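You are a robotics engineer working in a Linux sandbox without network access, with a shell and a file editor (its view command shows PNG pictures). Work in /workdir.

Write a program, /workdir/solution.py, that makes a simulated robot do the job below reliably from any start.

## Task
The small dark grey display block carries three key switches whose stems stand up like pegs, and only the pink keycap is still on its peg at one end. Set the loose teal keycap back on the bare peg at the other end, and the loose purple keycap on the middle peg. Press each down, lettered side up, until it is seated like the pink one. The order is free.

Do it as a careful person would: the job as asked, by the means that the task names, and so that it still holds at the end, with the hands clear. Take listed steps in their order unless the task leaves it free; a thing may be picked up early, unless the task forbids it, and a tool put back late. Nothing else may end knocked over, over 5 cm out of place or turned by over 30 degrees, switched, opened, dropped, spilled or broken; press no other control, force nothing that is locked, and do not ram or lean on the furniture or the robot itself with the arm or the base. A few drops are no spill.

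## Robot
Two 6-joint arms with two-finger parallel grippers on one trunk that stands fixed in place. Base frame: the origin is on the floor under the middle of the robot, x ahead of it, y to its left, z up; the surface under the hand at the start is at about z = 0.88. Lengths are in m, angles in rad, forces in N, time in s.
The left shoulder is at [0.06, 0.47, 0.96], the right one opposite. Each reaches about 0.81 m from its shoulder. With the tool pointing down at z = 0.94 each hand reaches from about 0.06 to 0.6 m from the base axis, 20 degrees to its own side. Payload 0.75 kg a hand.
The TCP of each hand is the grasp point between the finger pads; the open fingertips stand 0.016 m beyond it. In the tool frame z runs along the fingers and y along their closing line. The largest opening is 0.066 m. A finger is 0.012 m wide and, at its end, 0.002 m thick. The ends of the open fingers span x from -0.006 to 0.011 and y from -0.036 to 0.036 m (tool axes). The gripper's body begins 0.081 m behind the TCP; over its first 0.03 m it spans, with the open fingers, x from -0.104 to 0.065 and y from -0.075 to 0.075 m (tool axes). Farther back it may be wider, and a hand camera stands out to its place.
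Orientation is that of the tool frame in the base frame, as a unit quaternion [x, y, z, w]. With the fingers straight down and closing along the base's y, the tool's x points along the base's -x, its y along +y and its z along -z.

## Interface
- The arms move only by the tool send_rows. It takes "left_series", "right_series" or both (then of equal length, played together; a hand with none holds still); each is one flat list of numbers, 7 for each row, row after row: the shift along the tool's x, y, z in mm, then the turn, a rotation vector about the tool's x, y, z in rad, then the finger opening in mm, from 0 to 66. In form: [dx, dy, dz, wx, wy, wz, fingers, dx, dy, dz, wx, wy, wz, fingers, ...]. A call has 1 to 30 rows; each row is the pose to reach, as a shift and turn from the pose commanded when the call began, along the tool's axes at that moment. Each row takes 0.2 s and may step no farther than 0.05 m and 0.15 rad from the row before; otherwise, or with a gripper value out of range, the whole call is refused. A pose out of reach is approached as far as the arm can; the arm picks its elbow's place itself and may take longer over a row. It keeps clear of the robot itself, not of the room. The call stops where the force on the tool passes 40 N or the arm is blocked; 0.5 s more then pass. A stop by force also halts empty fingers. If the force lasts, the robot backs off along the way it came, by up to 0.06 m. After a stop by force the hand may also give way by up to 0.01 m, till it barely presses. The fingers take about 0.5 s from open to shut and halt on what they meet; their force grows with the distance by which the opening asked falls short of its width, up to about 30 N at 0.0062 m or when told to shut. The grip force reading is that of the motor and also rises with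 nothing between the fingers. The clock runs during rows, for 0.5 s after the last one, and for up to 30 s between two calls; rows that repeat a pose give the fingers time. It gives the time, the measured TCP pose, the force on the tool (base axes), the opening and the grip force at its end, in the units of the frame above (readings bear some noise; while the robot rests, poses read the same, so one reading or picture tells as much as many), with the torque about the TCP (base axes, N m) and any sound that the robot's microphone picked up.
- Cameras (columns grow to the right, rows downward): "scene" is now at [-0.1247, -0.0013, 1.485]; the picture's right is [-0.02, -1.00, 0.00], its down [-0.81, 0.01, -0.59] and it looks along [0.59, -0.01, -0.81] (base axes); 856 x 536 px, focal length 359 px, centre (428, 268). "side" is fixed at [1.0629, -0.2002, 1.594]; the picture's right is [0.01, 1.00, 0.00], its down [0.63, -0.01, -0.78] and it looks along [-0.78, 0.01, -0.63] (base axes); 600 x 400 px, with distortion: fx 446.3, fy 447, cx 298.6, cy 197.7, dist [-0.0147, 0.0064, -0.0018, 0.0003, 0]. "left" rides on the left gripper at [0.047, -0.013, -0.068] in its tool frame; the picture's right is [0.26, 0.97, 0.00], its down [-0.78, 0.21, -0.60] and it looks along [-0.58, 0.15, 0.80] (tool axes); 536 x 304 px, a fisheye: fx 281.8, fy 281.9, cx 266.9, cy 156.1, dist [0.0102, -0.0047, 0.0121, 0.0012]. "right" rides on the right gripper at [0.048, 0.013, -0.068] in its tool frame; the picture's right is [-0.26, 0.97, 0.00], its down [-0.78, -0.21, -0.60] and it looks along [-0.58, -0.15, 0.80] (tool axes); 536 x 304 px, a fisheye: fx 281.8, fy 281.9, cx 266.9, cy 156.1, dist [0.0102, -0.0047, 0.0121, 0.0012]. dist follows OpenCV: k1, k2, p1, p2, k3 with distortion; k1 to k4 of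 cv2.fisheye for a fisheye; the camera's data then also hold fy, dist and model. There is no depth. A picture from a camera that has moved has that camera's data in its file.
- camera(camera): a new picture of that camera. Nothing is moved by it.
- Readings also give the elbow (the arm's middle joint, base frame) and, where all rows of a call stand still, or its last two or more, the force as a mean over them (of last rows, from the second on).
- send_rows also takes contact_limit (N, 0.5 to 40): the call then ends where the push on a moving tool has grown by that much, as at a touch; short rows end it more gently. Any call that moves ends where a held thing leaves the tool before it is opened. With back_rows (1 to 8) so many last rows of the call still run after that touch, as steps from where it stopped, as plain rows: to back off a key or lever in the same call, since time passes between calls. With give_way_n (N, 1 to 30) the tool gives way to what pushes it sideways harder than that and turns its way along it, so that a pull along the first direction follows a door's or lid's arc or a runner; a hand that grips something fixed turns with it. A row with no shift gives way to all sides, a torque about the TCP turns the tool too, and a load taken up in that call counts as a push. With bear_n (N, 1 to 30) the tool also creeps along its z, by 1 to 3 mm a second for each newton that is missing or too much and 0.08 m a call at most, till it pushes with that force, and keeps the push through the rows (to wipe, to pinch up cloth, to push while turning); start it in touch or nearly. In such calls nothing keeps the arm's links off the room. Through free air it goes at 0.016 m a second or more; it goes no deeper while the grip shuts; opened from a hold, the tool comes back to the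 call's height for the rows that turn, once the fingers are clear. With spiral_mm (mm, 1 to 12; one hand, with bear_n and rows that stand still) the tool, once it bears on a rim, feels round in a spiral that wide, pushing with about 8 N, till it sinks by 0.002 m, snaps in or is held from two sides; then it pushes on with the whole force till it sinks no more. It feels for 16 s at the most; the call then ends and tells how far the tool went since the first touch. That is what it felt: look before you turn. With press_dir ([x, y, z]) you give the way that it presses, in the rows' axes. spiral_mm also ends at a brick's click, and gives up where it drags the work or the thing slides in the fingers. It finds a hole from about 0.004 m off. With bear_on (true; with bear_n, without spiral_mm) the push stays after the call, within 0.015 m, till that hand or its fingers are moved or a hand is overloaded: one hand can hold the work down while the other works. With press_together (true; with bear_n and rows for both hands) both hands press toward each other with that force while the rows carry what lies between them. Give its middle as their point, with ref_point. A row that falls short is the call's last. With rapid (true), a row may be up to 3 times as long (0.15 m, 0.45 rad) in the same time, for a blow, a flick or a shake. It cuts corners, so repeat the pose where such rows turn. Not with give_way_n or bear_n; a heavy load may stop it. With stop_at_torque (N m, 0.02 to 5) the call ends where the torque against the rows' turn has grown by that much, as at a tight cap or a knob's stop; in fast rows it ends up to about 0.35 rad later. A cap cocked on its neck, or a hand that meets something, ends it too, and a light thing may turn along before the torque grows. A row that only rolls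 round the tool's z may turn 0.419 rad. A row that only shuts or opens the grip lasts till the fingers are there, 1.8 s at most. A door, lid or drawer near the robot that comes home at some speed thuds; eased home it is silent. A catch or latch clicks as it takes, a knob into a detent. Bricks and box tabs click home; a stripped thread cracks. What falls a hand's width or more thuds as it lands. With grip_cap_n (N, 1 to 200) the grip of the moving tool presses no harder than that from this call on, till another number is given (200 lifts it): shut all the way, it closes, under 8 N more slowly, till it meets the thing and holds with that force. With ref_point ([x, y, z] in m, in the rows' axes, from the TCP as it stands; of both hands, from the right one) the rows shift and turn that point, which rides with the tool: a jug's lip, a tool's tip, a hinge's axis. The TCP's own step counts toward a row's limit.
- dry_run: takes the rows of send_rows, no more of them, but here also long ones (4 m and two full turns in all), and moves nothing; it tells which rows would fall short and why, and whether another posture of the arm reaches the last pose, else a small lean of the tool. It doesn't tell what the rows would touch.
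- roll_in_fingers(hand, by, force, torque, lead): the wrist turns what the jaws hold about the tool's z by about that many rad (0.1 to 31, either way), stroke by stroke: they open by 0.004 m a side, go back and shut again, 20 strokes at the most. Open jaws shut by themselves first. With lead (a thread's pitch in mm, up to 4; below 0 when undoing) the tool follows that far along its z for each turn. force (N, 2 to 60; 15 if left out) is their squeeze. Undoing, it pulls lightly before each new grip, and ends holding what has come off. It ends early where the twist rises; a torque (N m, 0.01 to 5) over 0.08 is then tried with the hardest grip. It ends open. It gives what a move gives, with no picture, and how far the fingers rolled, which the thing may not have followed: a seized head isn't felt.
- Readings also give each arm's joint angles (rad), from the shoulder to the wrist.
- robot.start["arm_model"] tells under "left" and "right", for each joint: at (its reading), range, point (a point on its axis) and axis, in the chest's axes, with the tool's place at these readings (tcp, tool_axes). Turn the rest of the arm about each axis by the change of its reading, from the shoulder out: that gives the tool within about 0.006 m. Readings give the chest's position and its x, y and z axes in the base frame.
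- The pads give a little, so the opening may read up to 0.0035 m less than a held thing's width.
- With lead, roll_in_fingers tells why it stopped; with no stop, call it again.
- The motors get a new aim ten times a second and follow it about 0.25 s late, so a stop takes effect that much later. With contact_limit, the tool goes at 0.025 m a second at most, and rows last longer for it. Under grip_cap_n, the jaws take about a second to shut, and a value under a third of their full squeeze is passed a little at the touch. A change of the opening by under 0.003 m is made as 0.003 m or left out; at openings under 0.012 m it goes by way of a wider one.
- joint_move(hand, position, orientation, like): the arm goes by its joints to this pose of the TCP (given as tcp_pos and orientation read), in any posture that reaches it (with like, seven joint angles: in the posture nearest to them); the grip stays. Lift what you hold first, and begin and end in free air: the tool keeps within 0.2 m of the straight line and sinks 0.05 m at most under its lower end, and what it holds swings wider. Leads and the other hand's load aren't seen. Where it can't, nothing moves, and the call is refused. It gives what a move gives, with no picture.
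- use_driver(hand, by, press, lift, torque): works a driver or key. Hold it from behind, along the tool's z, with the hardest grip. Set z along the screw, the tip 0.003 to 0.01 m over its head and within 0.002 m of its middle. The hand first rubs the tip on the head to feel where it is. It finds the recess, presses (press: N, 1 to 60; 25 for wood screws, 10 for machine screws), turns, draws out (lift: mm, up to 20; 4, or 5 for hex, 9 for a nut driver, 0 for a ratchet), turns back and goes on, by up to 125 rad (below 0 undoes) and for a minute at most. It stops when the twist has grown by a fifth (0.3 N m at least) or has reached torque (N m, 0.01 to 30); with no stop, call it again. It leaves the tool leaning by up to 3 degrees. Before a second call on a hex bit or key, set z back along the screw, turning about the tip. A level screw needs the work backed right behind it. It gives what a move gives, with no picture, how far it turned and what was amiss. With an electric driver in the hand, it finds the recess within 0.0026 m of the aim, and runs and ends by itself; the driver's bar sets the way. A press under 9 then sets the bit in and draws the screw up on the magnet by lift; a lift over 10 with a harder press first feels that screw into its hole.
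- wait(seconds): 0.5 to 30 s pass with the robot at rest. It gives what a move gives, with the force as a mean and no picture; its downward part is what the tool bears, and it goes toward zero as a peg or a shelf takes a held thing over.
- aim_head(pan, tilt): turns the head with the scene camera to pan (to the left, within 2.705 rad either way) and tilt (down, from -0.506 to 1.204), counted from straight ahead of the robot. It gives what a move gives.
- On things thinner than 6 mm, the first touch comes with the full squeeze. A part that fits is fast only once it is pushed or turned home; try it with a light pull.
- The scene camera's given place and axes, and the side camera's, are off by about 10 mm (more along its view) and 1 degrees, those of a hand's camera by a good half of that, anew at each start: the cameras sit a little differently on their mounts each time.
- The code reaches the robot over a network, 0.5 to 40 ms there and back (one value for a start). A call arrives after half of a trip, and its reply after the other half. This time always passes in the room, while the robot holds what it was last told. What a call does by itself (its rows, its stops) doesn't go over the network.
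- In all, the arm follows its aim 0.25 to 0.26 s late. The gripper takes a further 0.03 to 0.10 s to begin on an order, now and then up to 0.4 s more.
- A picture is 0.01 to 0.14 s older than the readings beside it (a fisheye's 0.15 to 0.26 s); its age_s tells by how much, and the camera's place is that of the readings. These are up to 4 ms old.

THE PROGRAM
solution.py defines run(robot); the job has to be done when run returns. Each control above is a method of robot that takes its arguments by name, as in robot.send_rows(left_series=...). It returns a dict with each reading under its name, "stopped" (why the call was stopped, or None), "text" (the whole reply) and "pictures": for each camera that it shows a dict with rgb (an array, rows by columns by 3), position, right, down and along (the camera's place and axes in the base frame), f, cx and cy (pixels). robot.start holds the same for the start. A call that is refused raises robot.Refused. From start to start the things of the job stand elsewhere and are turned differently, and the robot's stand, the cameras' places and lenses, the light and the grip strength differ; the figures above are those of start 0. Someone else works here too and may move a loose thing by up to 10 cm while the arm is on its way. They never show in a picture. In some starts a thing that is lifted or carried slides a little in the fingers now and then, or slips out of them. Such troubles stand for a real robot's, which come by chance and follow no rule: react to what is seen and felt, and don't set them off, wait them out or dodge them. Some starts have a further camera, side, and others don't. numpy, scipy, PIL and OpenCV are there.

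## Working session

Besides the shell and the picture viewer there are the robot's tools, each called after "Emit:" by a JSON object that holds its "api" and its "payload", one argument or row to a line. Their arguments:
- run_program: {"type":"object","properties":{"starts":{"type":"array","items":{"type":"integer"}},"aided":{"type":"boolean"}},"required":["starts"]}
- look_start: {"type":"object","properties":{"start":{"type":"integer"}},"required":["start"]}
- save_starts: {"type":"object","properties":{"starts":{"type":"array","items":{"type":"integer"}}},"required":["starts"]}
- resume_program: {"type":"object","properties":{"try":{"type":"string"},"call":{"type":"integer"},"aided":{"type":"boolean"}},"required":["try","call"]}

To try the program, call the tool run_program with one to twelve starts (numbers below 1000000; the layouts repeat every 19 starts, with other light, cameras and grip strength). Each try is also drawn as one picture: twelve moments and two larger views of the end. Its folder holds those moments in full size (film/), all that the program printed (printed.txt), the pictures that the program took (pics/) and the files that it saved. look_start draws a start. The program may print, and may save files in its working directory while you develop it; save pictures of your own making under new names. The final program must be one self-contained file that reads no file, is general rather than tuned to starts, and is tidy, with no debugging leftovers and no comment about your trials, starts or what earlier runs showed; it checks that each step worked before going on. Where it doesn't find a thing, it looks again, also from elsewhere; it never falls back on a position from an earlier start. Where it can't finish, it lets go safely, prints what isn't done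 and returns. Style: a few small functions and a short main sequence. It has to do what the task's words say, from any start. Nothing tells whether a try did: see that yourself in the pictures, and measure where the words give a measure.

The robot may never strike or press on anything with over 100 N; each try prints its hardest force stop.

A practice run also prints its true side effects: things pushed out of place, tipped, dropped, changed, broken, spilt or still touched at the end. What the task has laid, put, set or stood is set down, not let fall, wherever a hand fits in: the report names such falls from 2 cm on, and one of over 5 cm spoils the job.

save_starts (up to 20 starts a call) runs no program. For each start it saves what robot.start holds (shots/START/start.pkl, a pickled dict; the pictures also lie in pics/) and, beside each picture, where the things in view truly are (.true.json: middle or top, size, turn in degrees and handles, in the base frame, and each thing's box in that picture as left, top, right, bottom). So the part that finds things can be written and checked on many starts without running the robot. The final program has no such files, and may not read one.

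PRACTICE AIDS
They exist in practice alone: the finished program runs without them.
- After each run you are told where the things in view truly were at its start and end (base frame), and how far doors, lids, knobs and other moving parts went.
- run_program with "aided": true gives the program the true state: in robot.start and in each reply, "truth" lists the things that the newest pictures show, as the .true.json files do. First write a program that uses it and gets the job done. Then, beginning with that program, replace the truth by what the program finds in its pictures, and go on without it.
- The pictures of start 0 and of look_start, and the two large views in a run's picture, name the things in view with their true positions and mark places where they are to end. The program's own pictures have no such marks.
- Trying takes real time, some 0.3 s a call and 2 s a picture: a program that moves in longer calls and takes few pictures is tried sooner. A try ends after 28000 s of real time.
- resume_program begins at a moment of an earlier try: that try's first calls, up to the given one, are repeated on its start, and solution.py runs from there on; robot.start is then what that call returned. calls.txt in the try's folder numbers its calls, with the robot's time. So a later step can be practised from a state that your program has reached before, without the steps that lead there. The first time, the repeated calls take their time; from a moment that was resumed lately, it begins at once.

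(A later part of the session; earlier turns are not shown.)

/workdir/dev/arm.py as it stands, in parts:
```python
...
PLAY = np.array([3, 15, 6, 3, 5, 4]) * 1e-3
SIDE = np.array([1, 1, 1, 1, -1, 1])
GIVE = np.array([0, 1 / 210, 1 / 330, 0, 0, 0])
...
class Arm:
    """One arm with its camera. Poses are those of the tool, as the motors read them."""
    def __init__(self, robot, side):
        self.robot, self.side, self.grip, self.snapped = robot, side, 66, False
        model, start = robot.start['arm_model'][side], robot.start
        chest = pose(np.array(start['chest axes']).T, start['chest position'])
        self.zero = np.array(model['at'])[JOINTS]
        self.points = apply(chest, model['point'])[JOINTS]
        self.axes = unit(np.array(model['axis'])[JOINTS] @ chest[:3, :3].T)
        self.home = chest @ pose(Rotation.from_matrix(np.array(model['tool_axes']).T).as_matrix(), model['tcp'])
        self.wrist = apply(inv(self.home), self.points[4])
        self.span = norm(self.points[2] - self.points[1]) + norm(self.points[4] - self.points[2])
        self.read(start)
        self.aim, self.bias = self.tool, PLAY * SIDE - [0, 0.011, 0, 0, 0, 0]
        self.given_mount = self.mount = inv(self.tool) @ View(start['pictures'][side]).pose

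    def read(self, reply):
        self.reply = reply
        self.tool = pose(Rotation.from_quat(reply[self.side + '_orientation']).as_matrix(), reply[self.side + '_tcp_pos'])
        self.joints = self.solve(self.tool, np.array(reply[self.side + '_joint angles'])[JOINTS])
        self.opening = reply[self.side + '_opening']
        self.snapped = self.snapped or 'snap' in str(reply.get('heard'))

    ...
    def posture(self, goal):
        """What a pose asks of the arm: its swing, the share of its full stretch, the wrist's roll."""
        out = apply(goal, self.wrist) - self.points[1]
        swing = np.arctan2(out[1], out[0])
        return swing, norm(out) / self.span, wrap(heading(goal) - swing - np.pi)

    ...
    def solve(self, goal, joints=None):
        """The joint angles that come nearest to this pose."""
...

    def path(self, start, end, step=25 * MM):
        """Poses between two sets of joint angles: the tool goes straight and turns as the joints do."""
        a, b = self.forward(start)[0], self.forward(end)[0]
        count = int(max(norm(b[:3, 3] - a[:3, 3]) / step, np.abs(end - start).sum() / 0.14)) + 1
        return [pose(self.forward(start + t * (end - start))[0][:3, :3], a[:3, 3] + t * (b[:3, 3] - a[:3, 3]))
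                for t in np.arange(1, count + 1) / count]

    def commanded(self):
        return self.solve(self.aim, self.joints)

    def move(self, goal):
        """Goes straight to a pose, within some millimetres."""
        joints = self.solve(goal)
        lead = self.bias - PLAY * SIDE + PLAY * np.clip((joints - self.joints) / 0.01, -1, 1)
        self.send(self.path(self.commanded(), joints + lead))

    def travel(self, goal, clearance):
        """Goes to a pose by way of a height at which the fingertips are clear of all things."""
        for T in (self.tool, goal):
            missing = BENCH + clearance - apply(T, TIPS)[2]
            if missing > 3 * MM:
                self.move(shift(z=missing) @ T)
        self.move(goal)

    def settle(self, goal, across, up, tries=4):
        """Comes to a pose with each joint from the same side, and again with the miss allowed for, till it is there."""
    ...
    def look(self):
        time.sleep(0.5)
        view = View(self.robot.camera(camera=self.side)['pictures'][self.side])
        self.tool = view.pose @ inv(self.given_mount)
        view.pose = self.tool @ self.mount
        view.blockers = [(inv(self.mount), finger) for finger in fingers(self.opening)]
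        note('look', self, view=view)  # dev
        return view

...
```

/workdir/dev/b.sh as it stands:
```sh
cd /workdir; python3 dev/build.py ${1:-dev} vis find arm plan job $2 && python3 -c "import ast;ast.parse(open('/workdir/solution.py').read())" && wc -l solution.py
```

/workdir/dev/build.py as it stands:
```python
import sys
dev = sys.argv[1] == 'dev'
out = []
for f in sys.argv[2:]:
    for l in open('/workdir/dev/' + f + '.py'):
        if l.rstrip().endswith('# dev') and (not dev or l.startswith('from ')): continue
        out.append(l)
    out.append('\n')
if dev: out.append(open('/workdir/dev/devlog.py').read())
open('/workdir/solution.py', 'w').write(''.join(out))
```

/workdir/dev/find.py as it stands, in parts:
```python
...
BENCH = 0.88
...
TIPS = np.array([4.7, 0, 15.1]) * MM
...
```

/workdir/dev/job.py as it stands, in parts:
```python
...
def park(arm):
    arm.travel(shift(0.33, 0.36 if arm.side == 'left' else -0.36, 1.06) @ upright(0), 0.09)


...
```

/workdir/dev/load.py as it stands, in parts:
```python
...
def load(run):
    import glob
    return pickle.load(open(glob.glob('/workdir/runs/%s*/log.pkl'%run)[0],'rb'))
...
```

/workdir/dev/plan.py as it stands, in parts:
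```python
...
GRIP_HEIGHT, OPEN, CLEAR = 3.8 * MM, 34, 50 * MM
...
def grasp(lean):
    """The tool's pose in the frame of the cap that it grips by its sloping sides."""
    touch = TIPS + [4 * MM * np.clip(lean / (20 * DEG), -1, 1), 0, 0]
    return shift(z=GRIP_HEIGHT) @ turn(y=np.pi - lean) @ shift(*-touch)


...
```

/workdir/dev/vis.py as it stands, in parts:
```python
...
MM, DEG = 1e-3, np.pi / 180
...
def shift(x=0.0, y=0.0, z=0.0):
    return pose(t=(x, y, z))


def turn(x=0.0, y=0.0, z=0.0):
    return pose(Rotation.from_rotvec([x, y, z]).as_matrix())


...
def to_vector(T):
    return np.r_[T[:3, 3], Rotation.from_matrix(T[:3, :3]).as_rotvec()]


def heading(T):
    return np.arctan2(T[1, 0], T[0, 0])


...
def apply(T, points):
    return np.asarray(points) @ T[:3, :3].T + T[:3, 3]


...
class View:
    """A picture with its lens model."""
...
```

View /workdir/runs/019_start1/film.png

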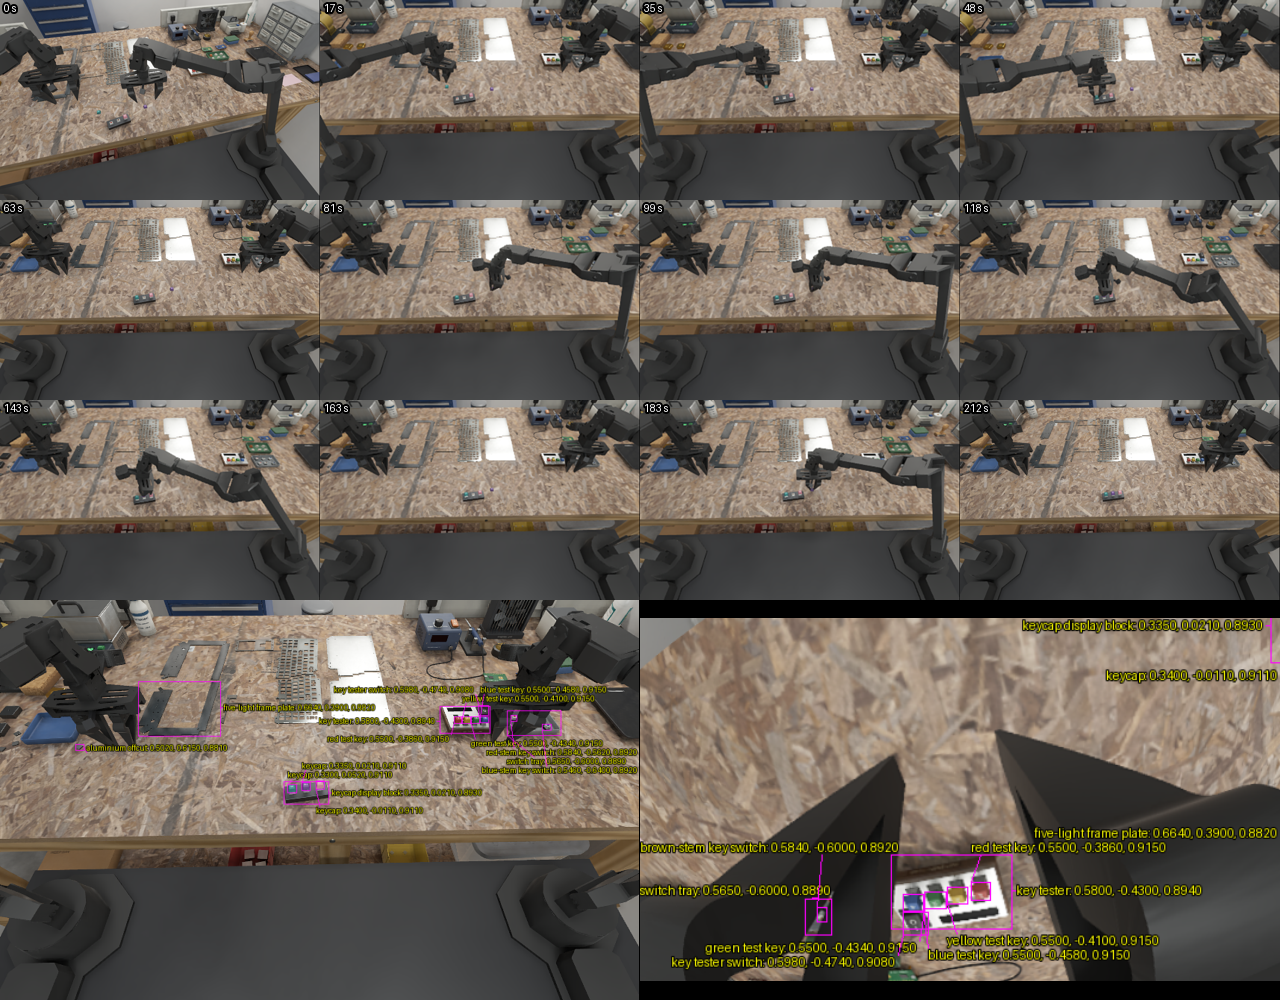

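```bash
cd /workdir/dev; cat load.py | head -40; cat > t30.py <<'E'
import pickle,sys
from job import *
L=pickle.load(open('../runs/%s/log.pkl'%sys.argv[1],'rb'))
last=None
for i,e in enumerate(L):
    if e['tag']=='send': last=e
    if e['tag']=='look' and last is not None and last['side']==e['side']:
        d=to_vector(inv(last['tool'])@e['tool'])
        print(i,e['side'],np.round((e['tool']-last['tool'])[:3,3]/MM,2),np.round(d[3:]/DEG,2), np.round(heading(e['tool'])/DEG), last['reply'][e['side']+'_joint angles'])
E
python3 t30.py 019_start1
```

```text
import pickle, numpy as np
from arm import *
def load(run):
    import glob
    return pickle.load(open(glob.glob('/workdir/runs/%s*/log.pkl'%run)[0],'rb'))
def view_of(e):
    d=e['view']; P=d['pose']
    pic=dict(rgb=d['rgb'],right=P[:3,0],down=P[:3,1],along=P[:3,2],position=P[:3,3],f=d['focal'][0],fy=d['focal'][1],cx=d['centre'][0],cy=d['centre'][1],dist=d['fisheye'],model='fisheye' if d['fisheye'] is not None else None)
    v=View(pic)
    if 'mount' in e and d['fisheye'] is not None: v.blockers=[(inv(e['mount']),f) for f in fingers(e['opening'])]
    return v
def show(T): 
    v=to_vector(T); return '%s %s'%(np.round(v[:3]/MM,2),np.round(v[3:]/DEG,2))
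np.set_printoptions(suppress=True,linewidth=160)
1 left [-0.21  0.62 -0.36] [ 0.13 -0.04 -0.11] 180.0 [0.384, -0.234, 0.0, 1.812, 0.009, 1.557, 0.379]
4 right [-0.74 -0.05  0.81] [-0.01 -0.08 -0.15] -180.0 [0.377, -0.234, 0.0, 1.815, 0.014, 1.548, 0.377]
8 left [ 0.74 -0.56 -0.15] [ 0.15 -0.14 -0.  ] 158.0 [0.759, 0.354, 0.0, 1.454, 0.0, 1.33, 0.38]
14 left [-0.39  0.45 -1.44] [ 0.03  0.02 -0.1 ] -179.0 [0.761, 0.442, 0.0, 1.37, -0.054, 1.347, 0.789]
19 left [-0.16  0.32 -0.25] [ 0.09 -0.14 -0.08] -179.0 [0.761, 0.461, 0.0, 1.417, -0.044, 1.272, 0.789]
28 left [-0.14 -0.07  0.13] [ 0.08 -0.03  0.02] -180.0 [0.759, 0.478, 0.0, 1.438, -0.038, 1.237, 0.778]
34 left [-0.16 -0.06  0.12] [ 0.08 -0.01  0.01] -180.0 [0.759, 0.478, 0.0, 1.438, -0.038, 1.237, 0.778]
38 left [ 0.04 -0.34  0.07] [ 0.1  -0.08 -0.07] -167.0 [1.002, 0.461, 0.0, 1.314, -0.082, 1.471, 1.237]
44 left [ 0.14  0.17 -0.02] [ 0.02 -0.01 -0.12] -169.0 [1.011, 0.466, 0.0, 1.344, -0.099, 1.428, 1.227]
50 left [-0.05  0.25 -0.06] [ 0.15 -0.1  -0.05] -168.0 [1.014, 0.459, 0.0, 1.354, -0.106, 1.419, 1.246]
56 left [ 0.23  0.11 -0.08] [ 0.06 -0.01 -0.02] -168.0 [1.014, 0.48, 0.0, 1.353, -0.108, 1.421, 1.246]
63 left [0.18 0.22 0.35] [ 0.06 -0.05  0.28] -168.0 [1.016, 0.466, 0.0, 1.271, -0.11, 1.532, 1.239]
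70 right [-0.61  0.89  0.02] [ 0.    0.04 -0.01] -154.0 [0.922, 0.604, 0.0, 1.037, 0.002, 1.494, 0.466]
76 right [-2.11  0.43  0.17] [0.03 0.11 0.01] -89.0 [0.85, 0.471, 0.0, 1.325, 0.141, 1.182, -0.775]
85 right [-2.19  0.84  0.4 ] [ 0.08  0.04 -0.08] -89.0 [0.855, 0.49, 0.0, 1.388, 0.14, 1.105, -0.777]
96 right [-2.26  0.43  0.4 ] [0.07 0.09 0.01] -89.0 [0.848, 0.517, 0.0, 1.382, 0.161, 1.098, -0.798]
101 right [-2.4   0.6   0.35] [ 0.09  0.1  -0.08] -90.0 [0.853, 0.517, 0.0, 1.379, 0.145, 1.103, -0.78]
110 right [-2.32  0.48  0.16] [-0.    0.22 -0.05] -89.0 [0.853, 0.518, 0.0, 1.374, 0.141, 1.11, -0.782]
115 right [-1.92  0.36  0.49] [ 0.03  0.19 -0.12] -90.0 [0.853, 0.518, 0.0, 1.379, 0.14, 1.105, -0.777]
120 right [-2.23  0.34  0.43] [ 0.03  0.22 -0.04] -89.0 [0.85, 0.517, 0.0, 1.379, 0.152, 1.101, -0.791]
126 right [-2.13  0.73  0.46] [-0.08  0.14 -0.05] -90.0 [0.85, 0.517, 0.0, 1.379, 0.15, 1.101, -0.787]
130 right [-2.62  0.62  0.46] [ 0.09  0.15 -0.03] -80.0 [1.077, 0.826, 0.0, 0.674, 0.127, 1.501, -0.674]
136 right [-2.16  0.44  1.16] [0.11 0.12 0.05] -80.0 [1.08, 0.857, 0.0, 0.646, 0.12, 1.503, -0.665]
142 right [-2.31  0.24  0.44] [ 0.06  0.21 -0.01] -80.0 [1.079, 0.838, 0.0, 0.682, 0.126, 1.47, -0.67]
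148 right [-2.34 -0.04  0.84] [ 0.05  0.23 -0.11] -79.0 [1.079, 0.84, 0.0, 0.684, 0.127, 1.47, -0.681]
154 right [-2.48  0.26  0.44] [ 0.08  0.19 -0.12] -80.0 [1.077, 0.843, 0.0, 0.677, 0.131, 1.477, -0.667]
160 right [-2.36  0.4   0.79] [-0.06  0.13 -0.08] -80.0 [1.077, 0.84, 0.0, 0.675, 0.134, 1.478, -0.679]
166 right [-2.21  0.18  0.15] [ 0.15  0.23 -0.1 ] -80.0 [1.079, 0.841, 0.0, 0.67, 0.129, 1.484, -0.677]
172 right [-2.44  0.83  1.9 ] [ 0.08  0.09 -0.15] -79.0 [1.077, 0.846, 0.0, 0.661, 0.129, 1.491, -0.679]
178 right [-2.49  0.36  0.23] [ 0.04  0.11 -0.  ] -80.0 [1.079, 0.846, 0.0, 0.677, 0.134, 1.475, -0.674]
184 right [-1.93  0.99  0.27] [ 0.1   0.08 -0.04] -80.0 [1.077, 0.845, 0.0, 0.675, 0.134, 1.478, -0.677]
192 right [-2.18 -0.05  0.56] [0.01 0.04 0.05] -91.0 [0.841, 0.48, 0.0, 1.295, 0.168, 1.23, -0.764]
206 right [-0.44  1.68  0.19] [ 0.06  0.2  -0.04] -154.0 [0.927, 0.602, 0.0, 1.054, 0.0, 1.484, 0.469]
212 right [-0.06  0.63  0.22] [-0.02  0.13 -0.05] -179.0 [0.922, 0.548, 0.0, 1.211, -0.068, 1.335, 0.92]
217 right [0.13 0.18 0.06] [-0.05  0.09  0.02] -180.0 [0.918, 0.564, 0.0, 1.248, -0.063, 1.281, 0.929]
222 right [0.16 0.41 0.15] [-0.01  0.15  0.06] -180.0 [0.922, 0.571, 0.0, 1.279, -0.07, 1.239, 0.937]
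228 right [0.39 0.41 0.32] [-0.04  0.1   0.03] -180.0 [0.922, 0.571, 0.0, 1.279, -0.07, 1.243, 0.935]
232 right [-0.17  1.47  0.19] [-0.02  0.06 -0.07] -172.0 [1.108, 0.86, 0.0, 0.609, -0.145, 1.689, 0.963]
238 right [0.15 0.64 0.56] [0.04 0.09 0.05] -172.0 [1.107, 0.895, 0.0, 0.565, -0.14, 1.7, 0.962]
244 right [-0.07  0.58  0.32] [-0.05  0.   -0.04] -172.0 [1.107, 0.915, 0.0, 0.571, -0.145, 1.695, 0.962]
251 right [0.12 0.28 1.45] [-0.01 -0.03 -0.02] -173.0 [1.107, 0.915, 0.0, 0.485, -0.154, 1.766, 0.956]
```

```bash
cd /workdir/dev; cp arm.py arm_old.py; cp job.py job_old.py; python3 - <<'E'
s=open('arm.py').read()
s=s.replace('''        time.sleep(0.5)
        view = View(self.robot.camera(camera=self.side)['pictures'][self.side])
        self.tool = view.pose @ inv(self.given_mount)
        view.pose''','''        self.read(self.robot.wait(seconds=0.5))
        view = View(self.robot.camera(camera=self.side)['pictures'][self.side])
        view.pose''')
s=s.replace('''        """Goes straight to a pose, within some millimetres."""
        joints = self.solve(goal)
        lead = self.bias - PLAY * SIDE + PLAY * np.clip((joints - self.joints) / 0.01, -1, 1)
        self.send(self.path(self.commanded(), joints + lead))
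''','''        """Goes straight to a pose, within some millimetres: all along the way each joint is led by its play."""
        way = [self.joints]
        for T in self.path(self.joints, self.solve(goal)):
            way.append(self.solve(T, way[-1]))
        leads = self.bias - PLAY * SIDE + PLAY * np.clip(np.diff(way, axis=0) / 0.005, -1, 1)
        aims = [self.commanded(), way[0] + leads[0], *(way[1:] + leads)]
        self.send([T for start, end in zip(aims, aims[1:]) for T in self.path(start, end, 45 * MM, 0.145)])
''')
s=s.replace('''def path(self, start, end, step=25 * MM):''','''def path(self, start, end, step=25 * MM, swing=0.12):''').replace("np.abs(end - start).sum() / 0.14)","np.abs(end - start).sum() / swing)")
open('arm.py','w').write(s)
E
cat > e20.py <<'E'
from job import *  # dev

def old_move(self, goal):
    joints = self.solve(goal)
    lead = self.bias - PLAY * SIDE + PLAY * np.clip((joints - self.joints) / 0.01, -1, 1)
    self.send(self.path(self.commanded(), joints + lead, 25 * MM, 0.14))

def run(robot):
    arms = [Arm(robot, 'left'), Arm(robot, 'right')]
    for a in arms:
        park(a)
    arm = arms[1]
    send = arm.send
    def split(poses, **o):
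        zs = []
        for T in poses:
            send([T], **o)
            zs.append(round((apply(arm.tool, TIPS)[2] - BENCH) * 1000 - 50))
        print(zs)
    A = shift(0.317, 0.06, BENCH + 0.1) @ turn(z=102 * DEG) @ grasp(12 * DEG)
    B = shift(0.378, -0.07, BENCH + 0.1) @ turn(z=90 * DEG) @ grasp(12 * DEG)
    C = shift(0.30, -0.17, BENCH + 0.1) @ turn(z=20 * DEG) @ grasp(0 * DEG)
    dz = lambda T, h: shift(z=h * MM - 0.1 - GRIP_HEIGHT) @ T
    for mover in (old_move, Arm.move):
        for P, Q in ((A, B), (B, A), (A, C), (C, A)):
            arm.send = send
            arm.travel(dz(P, 70), 0.07)
            arm.settle(dz(P, 42), 2 * MM, 2 * MM)
            mover(arm, dz(P, 50))
            arm.send = split
            mover(arm, dz(Q, 50))
E
sh b.sh dev e20
```

```text
1067 solution.py
```

Emit:
{"api": "run_program", "payload": {
  "starts": [3]
}}

```text
start 3: the program ran to its end; ended at 202 s after 223 calls; force stops 0; side effects: none; picture: runs/020_start3/film.png
truly, at the start (base frame, m): keycap display block middle [0.312, -0.003, 0.893], turned -163.0 degrees; keycap middle [0.281, -0.013, 0.911], turned -163.0 degrees; keycap middle [0.4, 0.15, 0.884], turned -90.0 degrees; keycap middle [0.38, -0.07, 0.884], turned -90.0 degrees; divider strip middle [0.65, 0.193, 0.881], turned -91.0 degrees; red test key middle [0.55, -0.386, 0.915], slid to -0.0 (shut 0.0, open 0.004); number-pad switch plate middle [0.7, 0.044, 0.881], turned -89.0 degrees; yellow test key middle [0.55, -0.41, 0.915], slid to -0.0 (shut 0.0, open 0.004); five-light frame plate middle [0.664, 0.391, 0.882], turned -91.0 degrees
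truly, at the end (base frame, m): keycap display block middle [0.312, -0.003, 0.893], turned -163.0 degrees; keycap middle [0.281, -0.013, 0.911], turned -163.0 degrees; keycap middle [0.4, 0.15, 0.884], turned -90.0 degrees; keycap middle [0.38, -0.07, 0.884], turned -90.0 degrees; aluminium offcut middle [0.502, 0.615, 0.881], turned -26.0 degrees; five-light frame plate middle [0.664, 0.391, 0.882], turned -91.0 degrees; number-pad switch plate middle [0.7, 0.044, 0.881], turned -89.0 degrees; divider strip middle [0.65, 0.193, 0.881], turned -91.0 degrees; short base plate middle [0.707, -0.135, 0.881], turned -91.0 degrees
truly, parts that move: red test key slides from 0 (shut) to 4 (open) mm: -0 at the start, -0 to -0 on the way, -0 at the end; yellow test key slides from 0 (shut) to 4 (open) mm: -0 at the start, -0 to -0 on the way, -0 at the end; green test key slides from 0 (shut) to 4 (open) mm: -0 at the start, -0 to -0 on the way, -0 at the end; blue test key slides from 0 (shut) to 4 (open) mm: -0 at the start, -0 to -0 on the way, -0 at the end; key tester switch turns from 9 (shut) to -9 (open) degrees: 9 at the start, 9 to 9 on the way, 9 at the end
[-1, -2, -1, -1, -1, 0, 0, 0, 0, 0, 1, 1]
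[7, 6, 5, 5, 4, 3, 2, 1, 1, 1, -1, -1]
[-13, -13, -11, -11, -10, -9, -9, -9, -8, -7, -6, -7, -6, -5, -5, -4, -3, -3, -2, -2, -1, -1, -1, 0, 0, 1]
[4, 9, 7, 7, 7, 6, 6, 6, 6, 5, 4, 3, 4, 3, 3, 2, 2, 2, 1, 0, 0, -1, -1, -1, -3, -3]
[5, -1, 0, 0, -1, -1, 0, 0, -1, -1, -1, -1, -1, 0, -1, 0, -1]
[-3, -4, -3, -3, -3, -3, -3, -3, -3, -3, -2, -2, -2, -2, -2, -2, -2]
[-3, -13, -13, -12, -13, -12, -12, -11, -11, -11, -11, -11, -10, -9, -9, -8, -7, -8, -6, -7, -6, -6, -5, -5, -4, -4, -4, -3, -3, -3, -3, -2, -2, -1, -1, -1]
[-3, -4, -4, -4, -4, -4, -4, -4, -3, -4, -3, -3, -3, -4, -4, -4, -3, -3, -3, -3, -3, -3, -3, -3, -3, -3, -3, -3, -3, -3, -2, -3, -3, -3, -4, -3]
```

```bash
cd /workdir; grep -n -B2 -A4 settle runs/020_start3/log.txt | cut -c1-150 | head -80
```

```text
4-3 send r t19.7 p[317.0, 63.0, 969.2] lag[2.9, -1.7, 3.4] F[-14.7, -27.4, -8.2] op66.0 g0.1  
5-4 send r t21.9 p[317.8, 63.8, 936.4] lag[1.5, -0.1, -8.4] F[-2.4, -3.8, -2.9] op66.0 g0.0  
6:5 settle {miss: [1.59, 0.08, -1.85], turn: [-0.01, 0.33, -0.16], bias: [3.48, -0.43, 12.0, 4.38, -8.57, 5.19]}
7-6 send r t22.7 p[317.3, 63.4, 944.4] lag[2.0, -0.6, -18.0] F[3.7, 4.4, -3.9] op66.0 g0.1  
8-7 send r t23.4 p[320.3, 54.8, 944.5] lag[-0.2, 1.7, -17.6] F[16.2, 29.5, 4.1] op66.0 g0.1  
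9-8 send r t24.1 p[325.2, 43.6, 944.2] lag[-0.5, 1.5, -17.5] F[14.7, 27.4, 3.4] op66.0 g0.1  
10-9 send r t24.8 p[330.9, 33.0, 944.7] lag[-0.0, 1.8, -16.7] F[14.8, 25.4, 2.5] op66.0 g0.1  
--
21-20 send r t33.3 p[377.9, -66.5, 966.9] lag[-0.7, -0.7, -4.7] F[-6.9, -9.1, -5.8] op66.0 g0.0  
22-21 send r t35.2 p[377.2, -65.2, 943.3] lag[-0.1, 1.1, -1.1] F[6.2, 6.1, 3.5] op66.0 g0.1  
23:22 settle {miss: [-0.8, 0.99, 5.05], turn: [0.34, -0.5, 0.13], bias: [1.99, 6.69, 11.48, 3.7, -7.59, 1.52]}
24-23 send r t36.9 p[377.9, -67.1, 939.5] lag[0.1, -0.1, -1.3] F[5.1, 6.3, 2.6] op66.0 g0.0  
25:24 settle {miss: [-0.1, -0.91, 1.25], turn: [0.06, -0.26, -0.17], bias: [2.77, 9.23, 8.76, 2.55, -5.91, 3.92]}
26-25 send r t37.9 p[376.8, -67.9, 943.2] lag[-1.3, -1.7, -6.7] F[-6.1, -7.7, -5.5] op66.0 g0.0  
27-26 send r t38.6 p[372.8, -58.1, 952.3] lag[-0.1, -2.7, 3.1] F[-11.5, -14.9, -4.0] op66.0 g0.1  
28-27 send r t39.3 p[367.4, -46.6, 951.5] lag[-0.2, -2.1, 3.0] F[-10.3, -13.7, -3.2] op66.0 g0.0  
29-28 send r t40.0 p[363.0, -35.4, 951.1] lag[0.6, -1.7, 3.3] F[-12.4, -16.5, -4.7] op66.0 g0.0  
--
40-39 send r t48.5 p[315.5, 63.8, 968.1] lag[-1.8, -0.6, -0.3] F[-12.6, -22.6, -6.5] op66.0 g0.1  
41-40 send r t50.6 p[316.5, 62.3, 933.8] lag[0.2, -1.1, -7.0] F[-9.6, -16.3, -6.9] op66.0 g0.0  
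42:41 settle {miss: [0.29, -1.42, -4.45], turn: [-0.18, 0.64, 0.11], bias: [2.78, 5.48, 6.43, 5.85, -7.27, 2.98]}
43-42 send r t52.5 p[316.0, 63.9, 940.2] lag[-0.1, -0.5, -3.7] F[-2.9, -2.0, -1.6] op66.0 g0.1  
44:43 settle {miss: [-0.21, 0.18, 1.95], turn: [0.03, -0.0, -0.09], bias: [2.54, 5.25, 9.47, 6.08, -9.89, 2.97]}
45-44 send r t53.2 p[315.6, 63.2, 942.3] lag[-0.6, -1.1, -8.3] F[-7.6, -15.8, -6.7] op66.0 g0.1  
46-45 send r t54.0 p[314.0, 56.7, 932.5] lag[-1.8, 1.4, -18.2] F[15.9, 30.4, 4.4] op66.0 g0.1  
47-46 send r t54.7 p[314.4, 47.4, 933.1] lag[-1.0, 1.1, -17.6] F[15.5, 27.9, 3.7] op66.0 g0.1  
48-47 send r t55.4 p[312.8, 38.7, 934.4] lag[-2.1, 1.4, -16.4] F[14.4, 26.5, 2.9] op66.0 g0.1  
--
73-72 send r t74.0 p[302.3, -168.9, 966.5] lag[-2.8, -0.9, 2.7] F[-9.7, -11.3, -4.4] op66.0 g0.0  
74-73 send r t75.9 p[305.0, -168.5, 939.8] lag[0.8, -0.4, -0.1] F[1.4, 0.6, -0.7] op66.0 g0.2  
75:74 settle {miss: [0.58, -0.11, 2.7], turn: [-0.6, -0.57, -0.04], bias: [4.87, 12.78, 5.76, 3.17, -3.99, 6.8]}
76-75 send r t77.6 p[304.1, -167.9, 937.7] lag[0.3, 0.1, -0.3] F[2.4, 1.9, 0.5] op66.0 g0.1  
77:76 settle {miss: [-0.32, 0.49, 0.6], turn: [-0.09, -0.13, -0.04], bias: [4.34, 13.53, 5.58, 3.08, -3.43, 6.54]}
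78-77 send r t78.3 p[303.0, -168.7, 941.9] lag[-1.6, -1.1, -9.9] F[2.0, 2.5, -7.6] op66.0 g0.1  
79-78 send r t79.0 p[304.7, -161.5, 948.9] lag[-0.2, -2.9, -2.4] F[-4.1, -7.7, -4.1] op66.0 g0.0  
80-79 send r t79.8 p[304.4, -152.2, 953.9] lag[-0.9, -2.5, 3.0] F[-8.0, -11.5, -3.6] op66.0 g0.1  
81-80 send r t80.5 p[305.2, -143.6, 952.7] lag[-0.4, -2.8, 2.3] F[-8.3, -12.1, -3.7] op66.0 g0.0  
--
106-105 send r t99.3 p[315.0, 63.8, 954.4] lag[-0.7, 0.2, -19.9] F[16.6, 32.6, 5.0] op66.0 g0.0  
107-106 send r t101.4 p[314.1, 63.6, 932.9] lag[-1.3, -0.3, -6.3] F[-2.4, -3.6, -2.8] op66.0 g0.1  
108:107 settle {miss: [-2.11, -0.12, -5.35], turn: [-0.37, 0.62, -0.12], bias: [1.61, 8.17, 4.11, 4.87, -4.96, 6.05]}
109-108 send r t103.3 p[315.9, 63.3, 935.6] lag[-0.9, -0.6, -7.4] F[-9.4, -16.5, -6.9] op66.0 g0.0  
110:109 settle {miss: [-0.31, -0.42, -2.65], turn: [-0.16, 0.47, 0.18], bias: [0.76, 3.64, 7.17, 7.24, -9.01, 2.91]}
111-110 send r t105.2 p[317.5, 63.9, 935.5] lag[0.4, -0.3, -9.3] F[8.9, 15.9, 2.3] op66.0 g0.0  
112:111 settle {miss: [1.29, 0.18, -2.75], turn: [-0.12, -0.01, 0.02], bias: [2.51, -0.62, 8.7, 5.69, -7.44, 4.98]}
113-112 send r t107.1 p[315.9, 63.5, 940.6] lag[-0.2, -0.6, -6.1] F[-10.2, -18.9, -5.9] op66.0 g0.1  
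114:113 settle {miss: [-0.31, -0.22, 2.35], turn: [0.17, 0.02, -0.27], bias: [2.04, 0.92, 9.0, 6.79, -8.51, 6.01]}
115-114 send r t108.0 p[316.1, 64.2, 949.3] lag[-0.2, 0.2, 2.5] F[-14.6, -26.5, -6.0] op66.0 g0.1  
116-115 send r t108.8 p[317.0, 65.3, 950.4] lag[-0.6, 1.5, -13.5] F[12.6, 25.1, 4.9] op66.0 g0.1  
117-116 send r t109.5 p[319.1, 59.8, 944.8] lag[-0.8, 1.1, -18.9] F[16.0, 29.9, 4.9] op66.0 g0.0  
118-117 send r t110.2 p[321.0, 55.0, 945.4] lag[-1.3, 1.3, -18.1] F[15.3, 30.1, 4.6] op66.0 g0.1  
--
134-133 send r t122.4 p[376.8, -65.8, 964.0] lag[-1.6, 0.3, -9.0] F[-6.1, -6.1, -7.6] op66.0 g0.1  
135-134 send r t124.3 p[377.1, -66.4, 944.5] lag[-0.9, -0.5, -0.2] F[-10.4, -12.2, -5.0] op66.0 g0.1  
136:135 settle {miss: [-0.9, -0.21, 6.25], turn: [0.2, -0.67, 0.39], bias: [2.66, 11.33, 5.67, 2.95, -7.94, 2.32]}
137-136 send r t126.0 p[378.6, -65.9, 939.0] lag[-0.1, -0.1, -1.3] F[-5.5, -6.1, -2.9] op66.0 g0.1  
138:137 settle {miss: [0.6, 0.29, 0.75], turn: [0.16, -0.34, -0.02], bias: [3.16, 12.37, 4.64, 1.97, -5.54, 3.29]}
139-138 send r t126.9 p[377.8, -67.0, 943.8] lag[-1.0, -1.5, -11.4] F[-2.7, -4.8, -7.3] op66.0 g0.0  
140-139 send r t127.7 p[377.6, -67.0, 942.9] lag[0.4, -1.4, 3.2] F[-8.3, -10.6, -1.2] op66.0 g0.0  
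141-140 send r t128.4 p[372.0, -57.3, 942.2] lag[-0.4, -1.8, 2.4] F[-12.5, -15.6, -3.4] op66.0 g0.1  
142-141 send r t129.1 p[367.8, -47.2, 942.5] lag[0.2, -1.7, 2.6] F[-12.7, -16.0, -3.7] op66.0 g0.0  
--
158-157 send r t141.1 p[315.4, 63.9, 961.8] lag[-1.0, 0.0, -13.6] F[3.2, 5.7, -1.1] op66.0 g0.1  
159-158 send r t143.2 p[317.2, 63.7, 936.5] lag[0.7, -0.3, -3.7] F[8.2, 15.4, 6.0] op66.0 g0.1  
160:159 settle {miss: [0.99, -0.02, -1.75], turn: [0.09, 0.26, -0.01], bias: [3.21, 10.11, 6.78, 3.62, -6.37, 3.21]}
161-160 send r t144.2 p[317.3, 63.0, 942.0] lag[1.6, -1.3, -13.2] F[3.8, 5.2, -1.6] op66.0 g0.0  
162-161 send r t144.9 p[317.9, 62.8, 942.6] lag[-1.1, 0.3, -9.1] F[-8.2, -15.4, -6.0] op66.0 g0.0  
163-162 send r t145.6 p[317.3, 58.9, 932.3] lag[-1.4, 0.3, -19.4] F[16.5, 29.4, 4.0] op66.0 g0.2  
164-163 send r t146.3 p[317.6, 56.2, 932.3] lag[-0.9, 1.4, -19.3] F[15.7, 30.2, 3.1] op66.0 g0.1  
--
199-198 send r t173.0 p[304.2, -169.9, 964.9] lag[-0.9, -2.0, 2.2] F[-7.5, -11.1, -4.7] op66.0 g0.1  
200-199 send r t175.0 p[305.0, -168.5, 938.0] lag[0.6, -0.3, -0.8] F[3.5, 3.3, 1.0] op66.0 g0.0  
201:200 settle {miss: [0.58, -0.11, 0.9], turn: [-0.39, -0.42, -0.04], bias: [4.19, 12.56, 4.66, 2.7, -2.79, 4.78]}
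202-201 send r t175.9 p[303.9, -169.4, 941.8] lag[-0.5, -2.1, -9.9] F[-0.1, -1.4, -7.8] op66.0 g0.0  
203-202 send r t176.7 p[303.4, -168.3, 942.5] lag[0.3, -1.2, 3.5] F[-4.7, -4.4, 2.1] op66.0 g0.0  
204-203 send r t177.4 p[304.1, -161.4, 940.6] lag[0.6, -2.1, 1.5] F[-8.5, -11.0, -3.0] op66.0 g0.0  
205-204 send r t178.1 p[303.4, -155.2, 940.7] lag[-0.4, -3.6, 1.6] F[-7.6, -12.2, -1.2] op66.0 g0.1  
```

```bash
cd /workdir/dev; cat > t31.py <<'E'
import pickle,sys,glob
from job import *
np.set_printoptions(suppress=True,linewidth=160,precision=1)
start=pickle.load(open('../shots/0/start.pkl','rb'))
class R: pass
for run in sys.argv[1:]:
  for f in sorted(glob.glob('../runs/%s*/log.pkl'%run)):
    n=f.split('start')[1].split('/')[0]
    r=R(); r.start=pickle.load(open('../shots/%s/start.pkl'%n,'rb'))
    L=pickle.load(open(f,'rb'))
    for side in ('left','right'):
        arm=Arm(r,side); prev=None; rows=[]
        for i,e in enumerate(L):
            if e['tag']=='send' and e['side']==side:
                q=e['joints']; c=arm.solve(e['aim'],q)
                nxt=L[i+1]['tag'] if i+1<len(L) else ''
                if prev is not None and nxt!='settle' and not e['options'] and e['tool'][2,3]>0.935:
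                    rows.append((q-prev,c-q,arm.posture(e['tool'])[1]))
                prev=q
        if not rows: continue
        d=np.array([x[0] for x in rows]); l=np.array([x[1] for x in rows])*1000
        out=''
        for j in range(6):
            for s in (-1,1):
                m=s*d[:,j]>0.006
                out+=' %5.1f±%3.1f'%(np.median(l[m,j]),l[m,j].std()) if m.sum() else '     -    '
            out+=' |'
        print(f[8:18],side[0],out)
E
python3 t31.py 020 019 018 014
```

```text
020_start3 r   -3.1±1.1   2.1±1.4 | -28.9±5.6  12.5±4.0 | -12.2±6.7   6.0±5.8 |   0.4±3.2   1.5±2.6 |  -3.6±5.8   5.1±6.0 |  -5.0±3.8   4.0±3.5 |
019_start1 l   -1.4±0.0   1.4±0.4 | -28.6±17.8   9.3±2.7 |  -6.6±4.2   6.5±6.4 |  -1.2±1.3  -1.4±0.0 |  -1.5±4.2  -0.0±4.6 |  -4.6±4.9   5.8±1.7 |
019_start1 r   -0.8±4.5   4.0±0.8 | -25.7±9.8  15.8±3.2 | -13.7±7.3   3.8±10.8 |  -3.2±4.7  -3.9±4.6 |  -3.0±6.5   8.3±6.8 |   0.2±6.8   1.9±5.3 |
019_start3 l    0.8±3.2   1.8±1.6 | -21.4±5.7   6.7±2.3 |  -1.7±3.6   6.2±10.7 |  -1.3±2.0  -7.2±0.0 |  -3.7±6.6   1.8±1.7 |  -4.3±2.9   4.8±4.0 |
019_start3 r    5.8±0.0   4.1±1.2 | -23.3±12.8   8.4±1.2 |   0.1±6.1   5.7±8.4 |  -1.0±7.4   1.4±0.0 |  -1.7±7.6  -3.0±5.1 |   2.3±8.8  -0.8±4.7 |
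019_start4 l   -1.7±1.7   1.5±0.9 | -34.5±12.5   5.6±7.8 |  -4.1±11.6   9.8±9.4 |   0.5±1.8   0.2±4.0 |  -5.3±5.8  -1.0±7.6 |  -5.3±2.5   2.1±4.0 |
019_start4 r    5.1±0.0   1.8±0.7 | -24.8±17.5  15.1±3.1 |  -8.0±7.8  -4.4±9.0 |  -5.1±1.2  -4.8±4.8 |  -3.9±8.4   6.6±2.2 |  -6.0±3.8   2.0±5.8 |
019_start6 l   -4.5±0.0   1.3±1.5 | -33.3±10.2   9.0±3.9 |  -7.6±2.5   6.9±5.5 |   8.1±5.3  -2.9±0.0 |  -3.4±2.6   0.6±2.0 |  -1.5±4.9  -1.0±0.0 |
019_start6 r    8.1±0.0   4.1±1.8 | -34.3±9.8  12.2±3.1 | -10.6±6.9   2.3±10.7 |  -2.0±2.2 -11.9±0.0 |   4.8±5.6   3.8±5.2 |  -5.7±3.9   7.9±5.6 |
018_start1 l   -1.0±0.0   2.5±1.5 | -28.6±5.6  10.8±2.9 |  -7.1±5.1   8.1±2.5 |  -2.4±2.2  -5.2±0.0 |   0.8±2.4   3.0±3.6 |  -6.6±5.2   4.9±3.1 |
018_start1 r   -0.8±0.0   3.3±0.6 | -28.4±1.0  11.1±1.7 |  -6.0±1.7  -1.2±7.2 |  -2.5±3.9  -4.9±0.0 |  -0.9±0.8  -0.1±0.6 |   1.5±0.5   1.0±5.9 |
018_start5 l   -0.1±0.0   4.4±0.4 | -30.5±9.0  11.0±3.0 |  -5.5±5.0   7.9±5.7 |  -4.5±1.6   0.1±3.9 |   8.9±7.6   1.8±4.0 |  -2.5±3.3   6.4±4.7 |
018_start5 r      -       3.8±0.9 | -29.1±1.4   8.0±2.4 |  -9.6±2.3  14.1±8.5 |  -5.5±0.6     -     |  -4.8±7.6   3.0±0.8 |  -0.3±2.6   1.0±6.4 |
018_start6 l    2.0±0.0   2.6±1.8 | -35.2±10.9  11.2±3.5 |  -9.0±3.7  10.5±4.5 |   1.3±4.8  -2.7±0.0 |  -6.5±3.1   1.1±3.1 |  -4.5±4.8  -4.2±0.0 |
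018_start6 r      -       4.2±1.5 | -35.9±4.6   9.5±1.2 |   0.4±4.9   8.2±2.1 |  -4.3±0.1     -     |  -1.2±2.8 -10.1±0.0 |  -7.2±0.0   2.7±4.9 |
014_start0 l    3.0±0.0   3.9±2.7 | -23.8±8.1   0.2±3.2 |   5.6±6.7   8.0±3.9 |  -9.2±4.7  -2.3±4.0 |  -7.5±4.2  -8.3±3.1 |   0.2±6.3   7.9±2.5 |
014_start0 r  -10.4±0.0  -2.9±0.0 | -38.0±20.9   2.5±4.4 | -17.0±7.5   1.3±0.0 |  16.6±0.0  18.0±0.0 |   6.3±0.0   8.8±0.0 |  -3.8±0.0  -3.4±0.0 |
014_start1 l   -4.4±0.4   1.9±0.2 | -27.9±5.1   9.7±3.6 |  -7.8±4.5   6.5±1.3 |  -1.8±1.9  -0.4±1.7 |  -4.9±4.1   4.0±1.6 |  -2.1±0.0   3.5±3.2 |
014_start1 r   -4.3±0.0   1.9±0.0 | -27.1±0.0  10.8±0.0 |  -5.7±0.0   3.1±7.8 |  -2.8±0.0   4.8±0.0 |  -0.9±2.7     -     |  -7.8±1.6  -0.4±0.0 |
014_start3 l   -1.7±0.0  95.3±92.2 | -32.7±0.0  13.2±117.6 |  -6.6±176.2   9.4±0.0 |  -4.3±5.6     -     |   3.5±0.0   3.8±66.9 | -302.6±301.1  10.1±0.0 |
```

```bash
cd /workdir/dev; python3 - <<'E'
s=open('arm.py').read()
s=s.replace("leads = self.bias - PLAY * SIDE + PLAY * np.clip(np.diff(way, axis=0) / 0.005, -1, 1)","leads = SAG + 1.4 * PLAY * np.clip(np.diff(way, axis=0) / 0.005, -1, 1)")
s=s.replace("PLAY * SIDE - [0, 0.011, 0, 0, 0, 0]","SAG + PLAY * SIDE")
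s=s.replace("SIDE = np","SAG = np.array([0, -11, 0, 0, 0, 0]) * 1e-3\nSIDE = np",1)
open('arm.py','w').write(s)
s=open('e20.py').read()
s=s.replace("for mover in (old_move, Arm.move):","for mover in (Arm.move,):")
s=s.replace("((A, B), (B, A), (A, C), (C, A))","((A, B), (B, A), (A, C), (C, A), (D, C), (D, B))").replace("    dz =","    D = shift(0.33, 0.08, BENCH + 0.1) @ turn(z=10 * DEG) @ grasp(16 * DEG)\n    dz =")
open('e20.py','w').write(s)
E
sh b.sh dev e20
```

```text
1069 solution.py
```

Emit:
{"api": "run_program", "payload": {
  "starts": [3]
}}

```text
start 3: the program ran to its end; ended at 198 s after 211 calls; force stops 0; side effects: none; picture: runs/021_start3/film.png
truly, at the start (base frame, m): keycap display block middle [0.312, -0.003, 0.893], turned -163.0 degrees; keycap middle [0.281, -0.013, 0.911], turned -163.0 degrees; keycap middle [0.4, 0.15, 0.884], turned -90.0 degrees; keycap middle [0.38, -0.07, 0.884], turned -90.0 degrees; divider strip middle [0.65, 0.193, 0.881], turned -91.0 degrees; red test key middle [0.55, -0.386, 0.915], slid to -0.0 (shut 0.0, open 0.004); number-pad switch plate middle [0.7, 0.044, 0.881], turned -89.0 degrees; yellow test key middle [0.55, -0.41, 0.915], slid to -0.0 (shut 0.0, open 0.004); five-light frame plate middle [0.664, 0.391, 0.882], turned -91.0 degrees
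truly, at the end (base frame, m): keycap display block middle [0.312, -0.003, 0.893], turned -163.0 degrees; keycap middle [0.38, -0.07, 0.884], turned -90.0 degrees; keycap middle [0.281, -0.013, 0.911], turned -163.0 degrees; keycap middle [0.4, 0.15, 0.884], turned -90.0 degrees; number-pad switch plate middle [0.7, 0.044, 0.881], turned -89.0 degrees; short base plate middle [0.707, -0.135, 0.881], turned -91.0 degrees; aluminium offcut middle [0.502, 0.615, 0.881], turned -26.0 degrees; red test key middle [0.55, -0.386, 0.915], slid to -0.0 (shut 0.0, open 0.004); five-light frame plate middle [0.664, 0.391, 0.882], turned -91.0 degrees; yellow test key middle [0.55, -0.41, 0.915], slid to -0.0 (shut 0.0, open 0.004); divider strip middle [0.65, 0.193, 0.881], turned -91.0 degrees; key tester middle [0.58, -0.43, 0.894], turned -90.0 degrees
truly, parts that move: red test key slides from 0 (shut) to 4 (open) mm: -0 at the start, -0 to -0 on the way, -0 at the end; yellow test key slides from 0 (shut) to 4 (open) mm: -0 at the start, -0 to -0 on the way, -0 at the end; green test key slides from 0 (shut) to 4 (open) mm: -0 at the start, -0 to -0 on the way, -0 at the end; blue test key slides from 0 (shut) to 4 (open) mm: -0 at the start, -0 to -0 on the way, -0 at the end; key tester switch turns from 9 (shut) to -9 (open) degrees: 9 at the start, 9 to 9 on the way, 9 at the end
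[2, -1, -1, -1, 0, 0, 1, 1, 1, 1, 1, 1, 2, 2, 2, 2, 1]
[3, 2, 2, 2, 2, 1, 1, 1, 1, 1, 1, 1, 1, 0, 1, 0, 0]
[7, 3, 2, 2, 2, 3, 3, 2, 3, 2, 3, 3, 4, 3, 4, 4, 4, 4, 4, 4, 4, 4, 4, 4, 4, 4, 4, 4, 4, 4, 4, 4, 4, 5, 5, 4]
[0, 1, 1, 1, 1, 1, 1, 0, 0, 0, 1, 0, 0, 1, 1, 1, 1, 1, 1, 1, 1, 0, 0, 0, 0, 0, 0, 0, 1, 0, 0, 1, 0, 1, 0, 0]
[10, -6, -6, -5, -5, -6, -5, -5, -5, -3, -3, -3, -3, -2, -2, -2, -1, -1, -1, 0, 0, 0, 1, 1, 1, 1, 2, 2, 3, 3, 3, 4, 3, 4]
[8, -3, -3, -3, -2, -2, -1, -2, -2, -2, -1, -2, -1, 0, -1, -1, 0, 0, -1, 0, 0, 0, 0, 0, 1, 1, 1, 1, 1, 0, 1, 1, 1, 1, 1, 1, 2, 2, 2]
```

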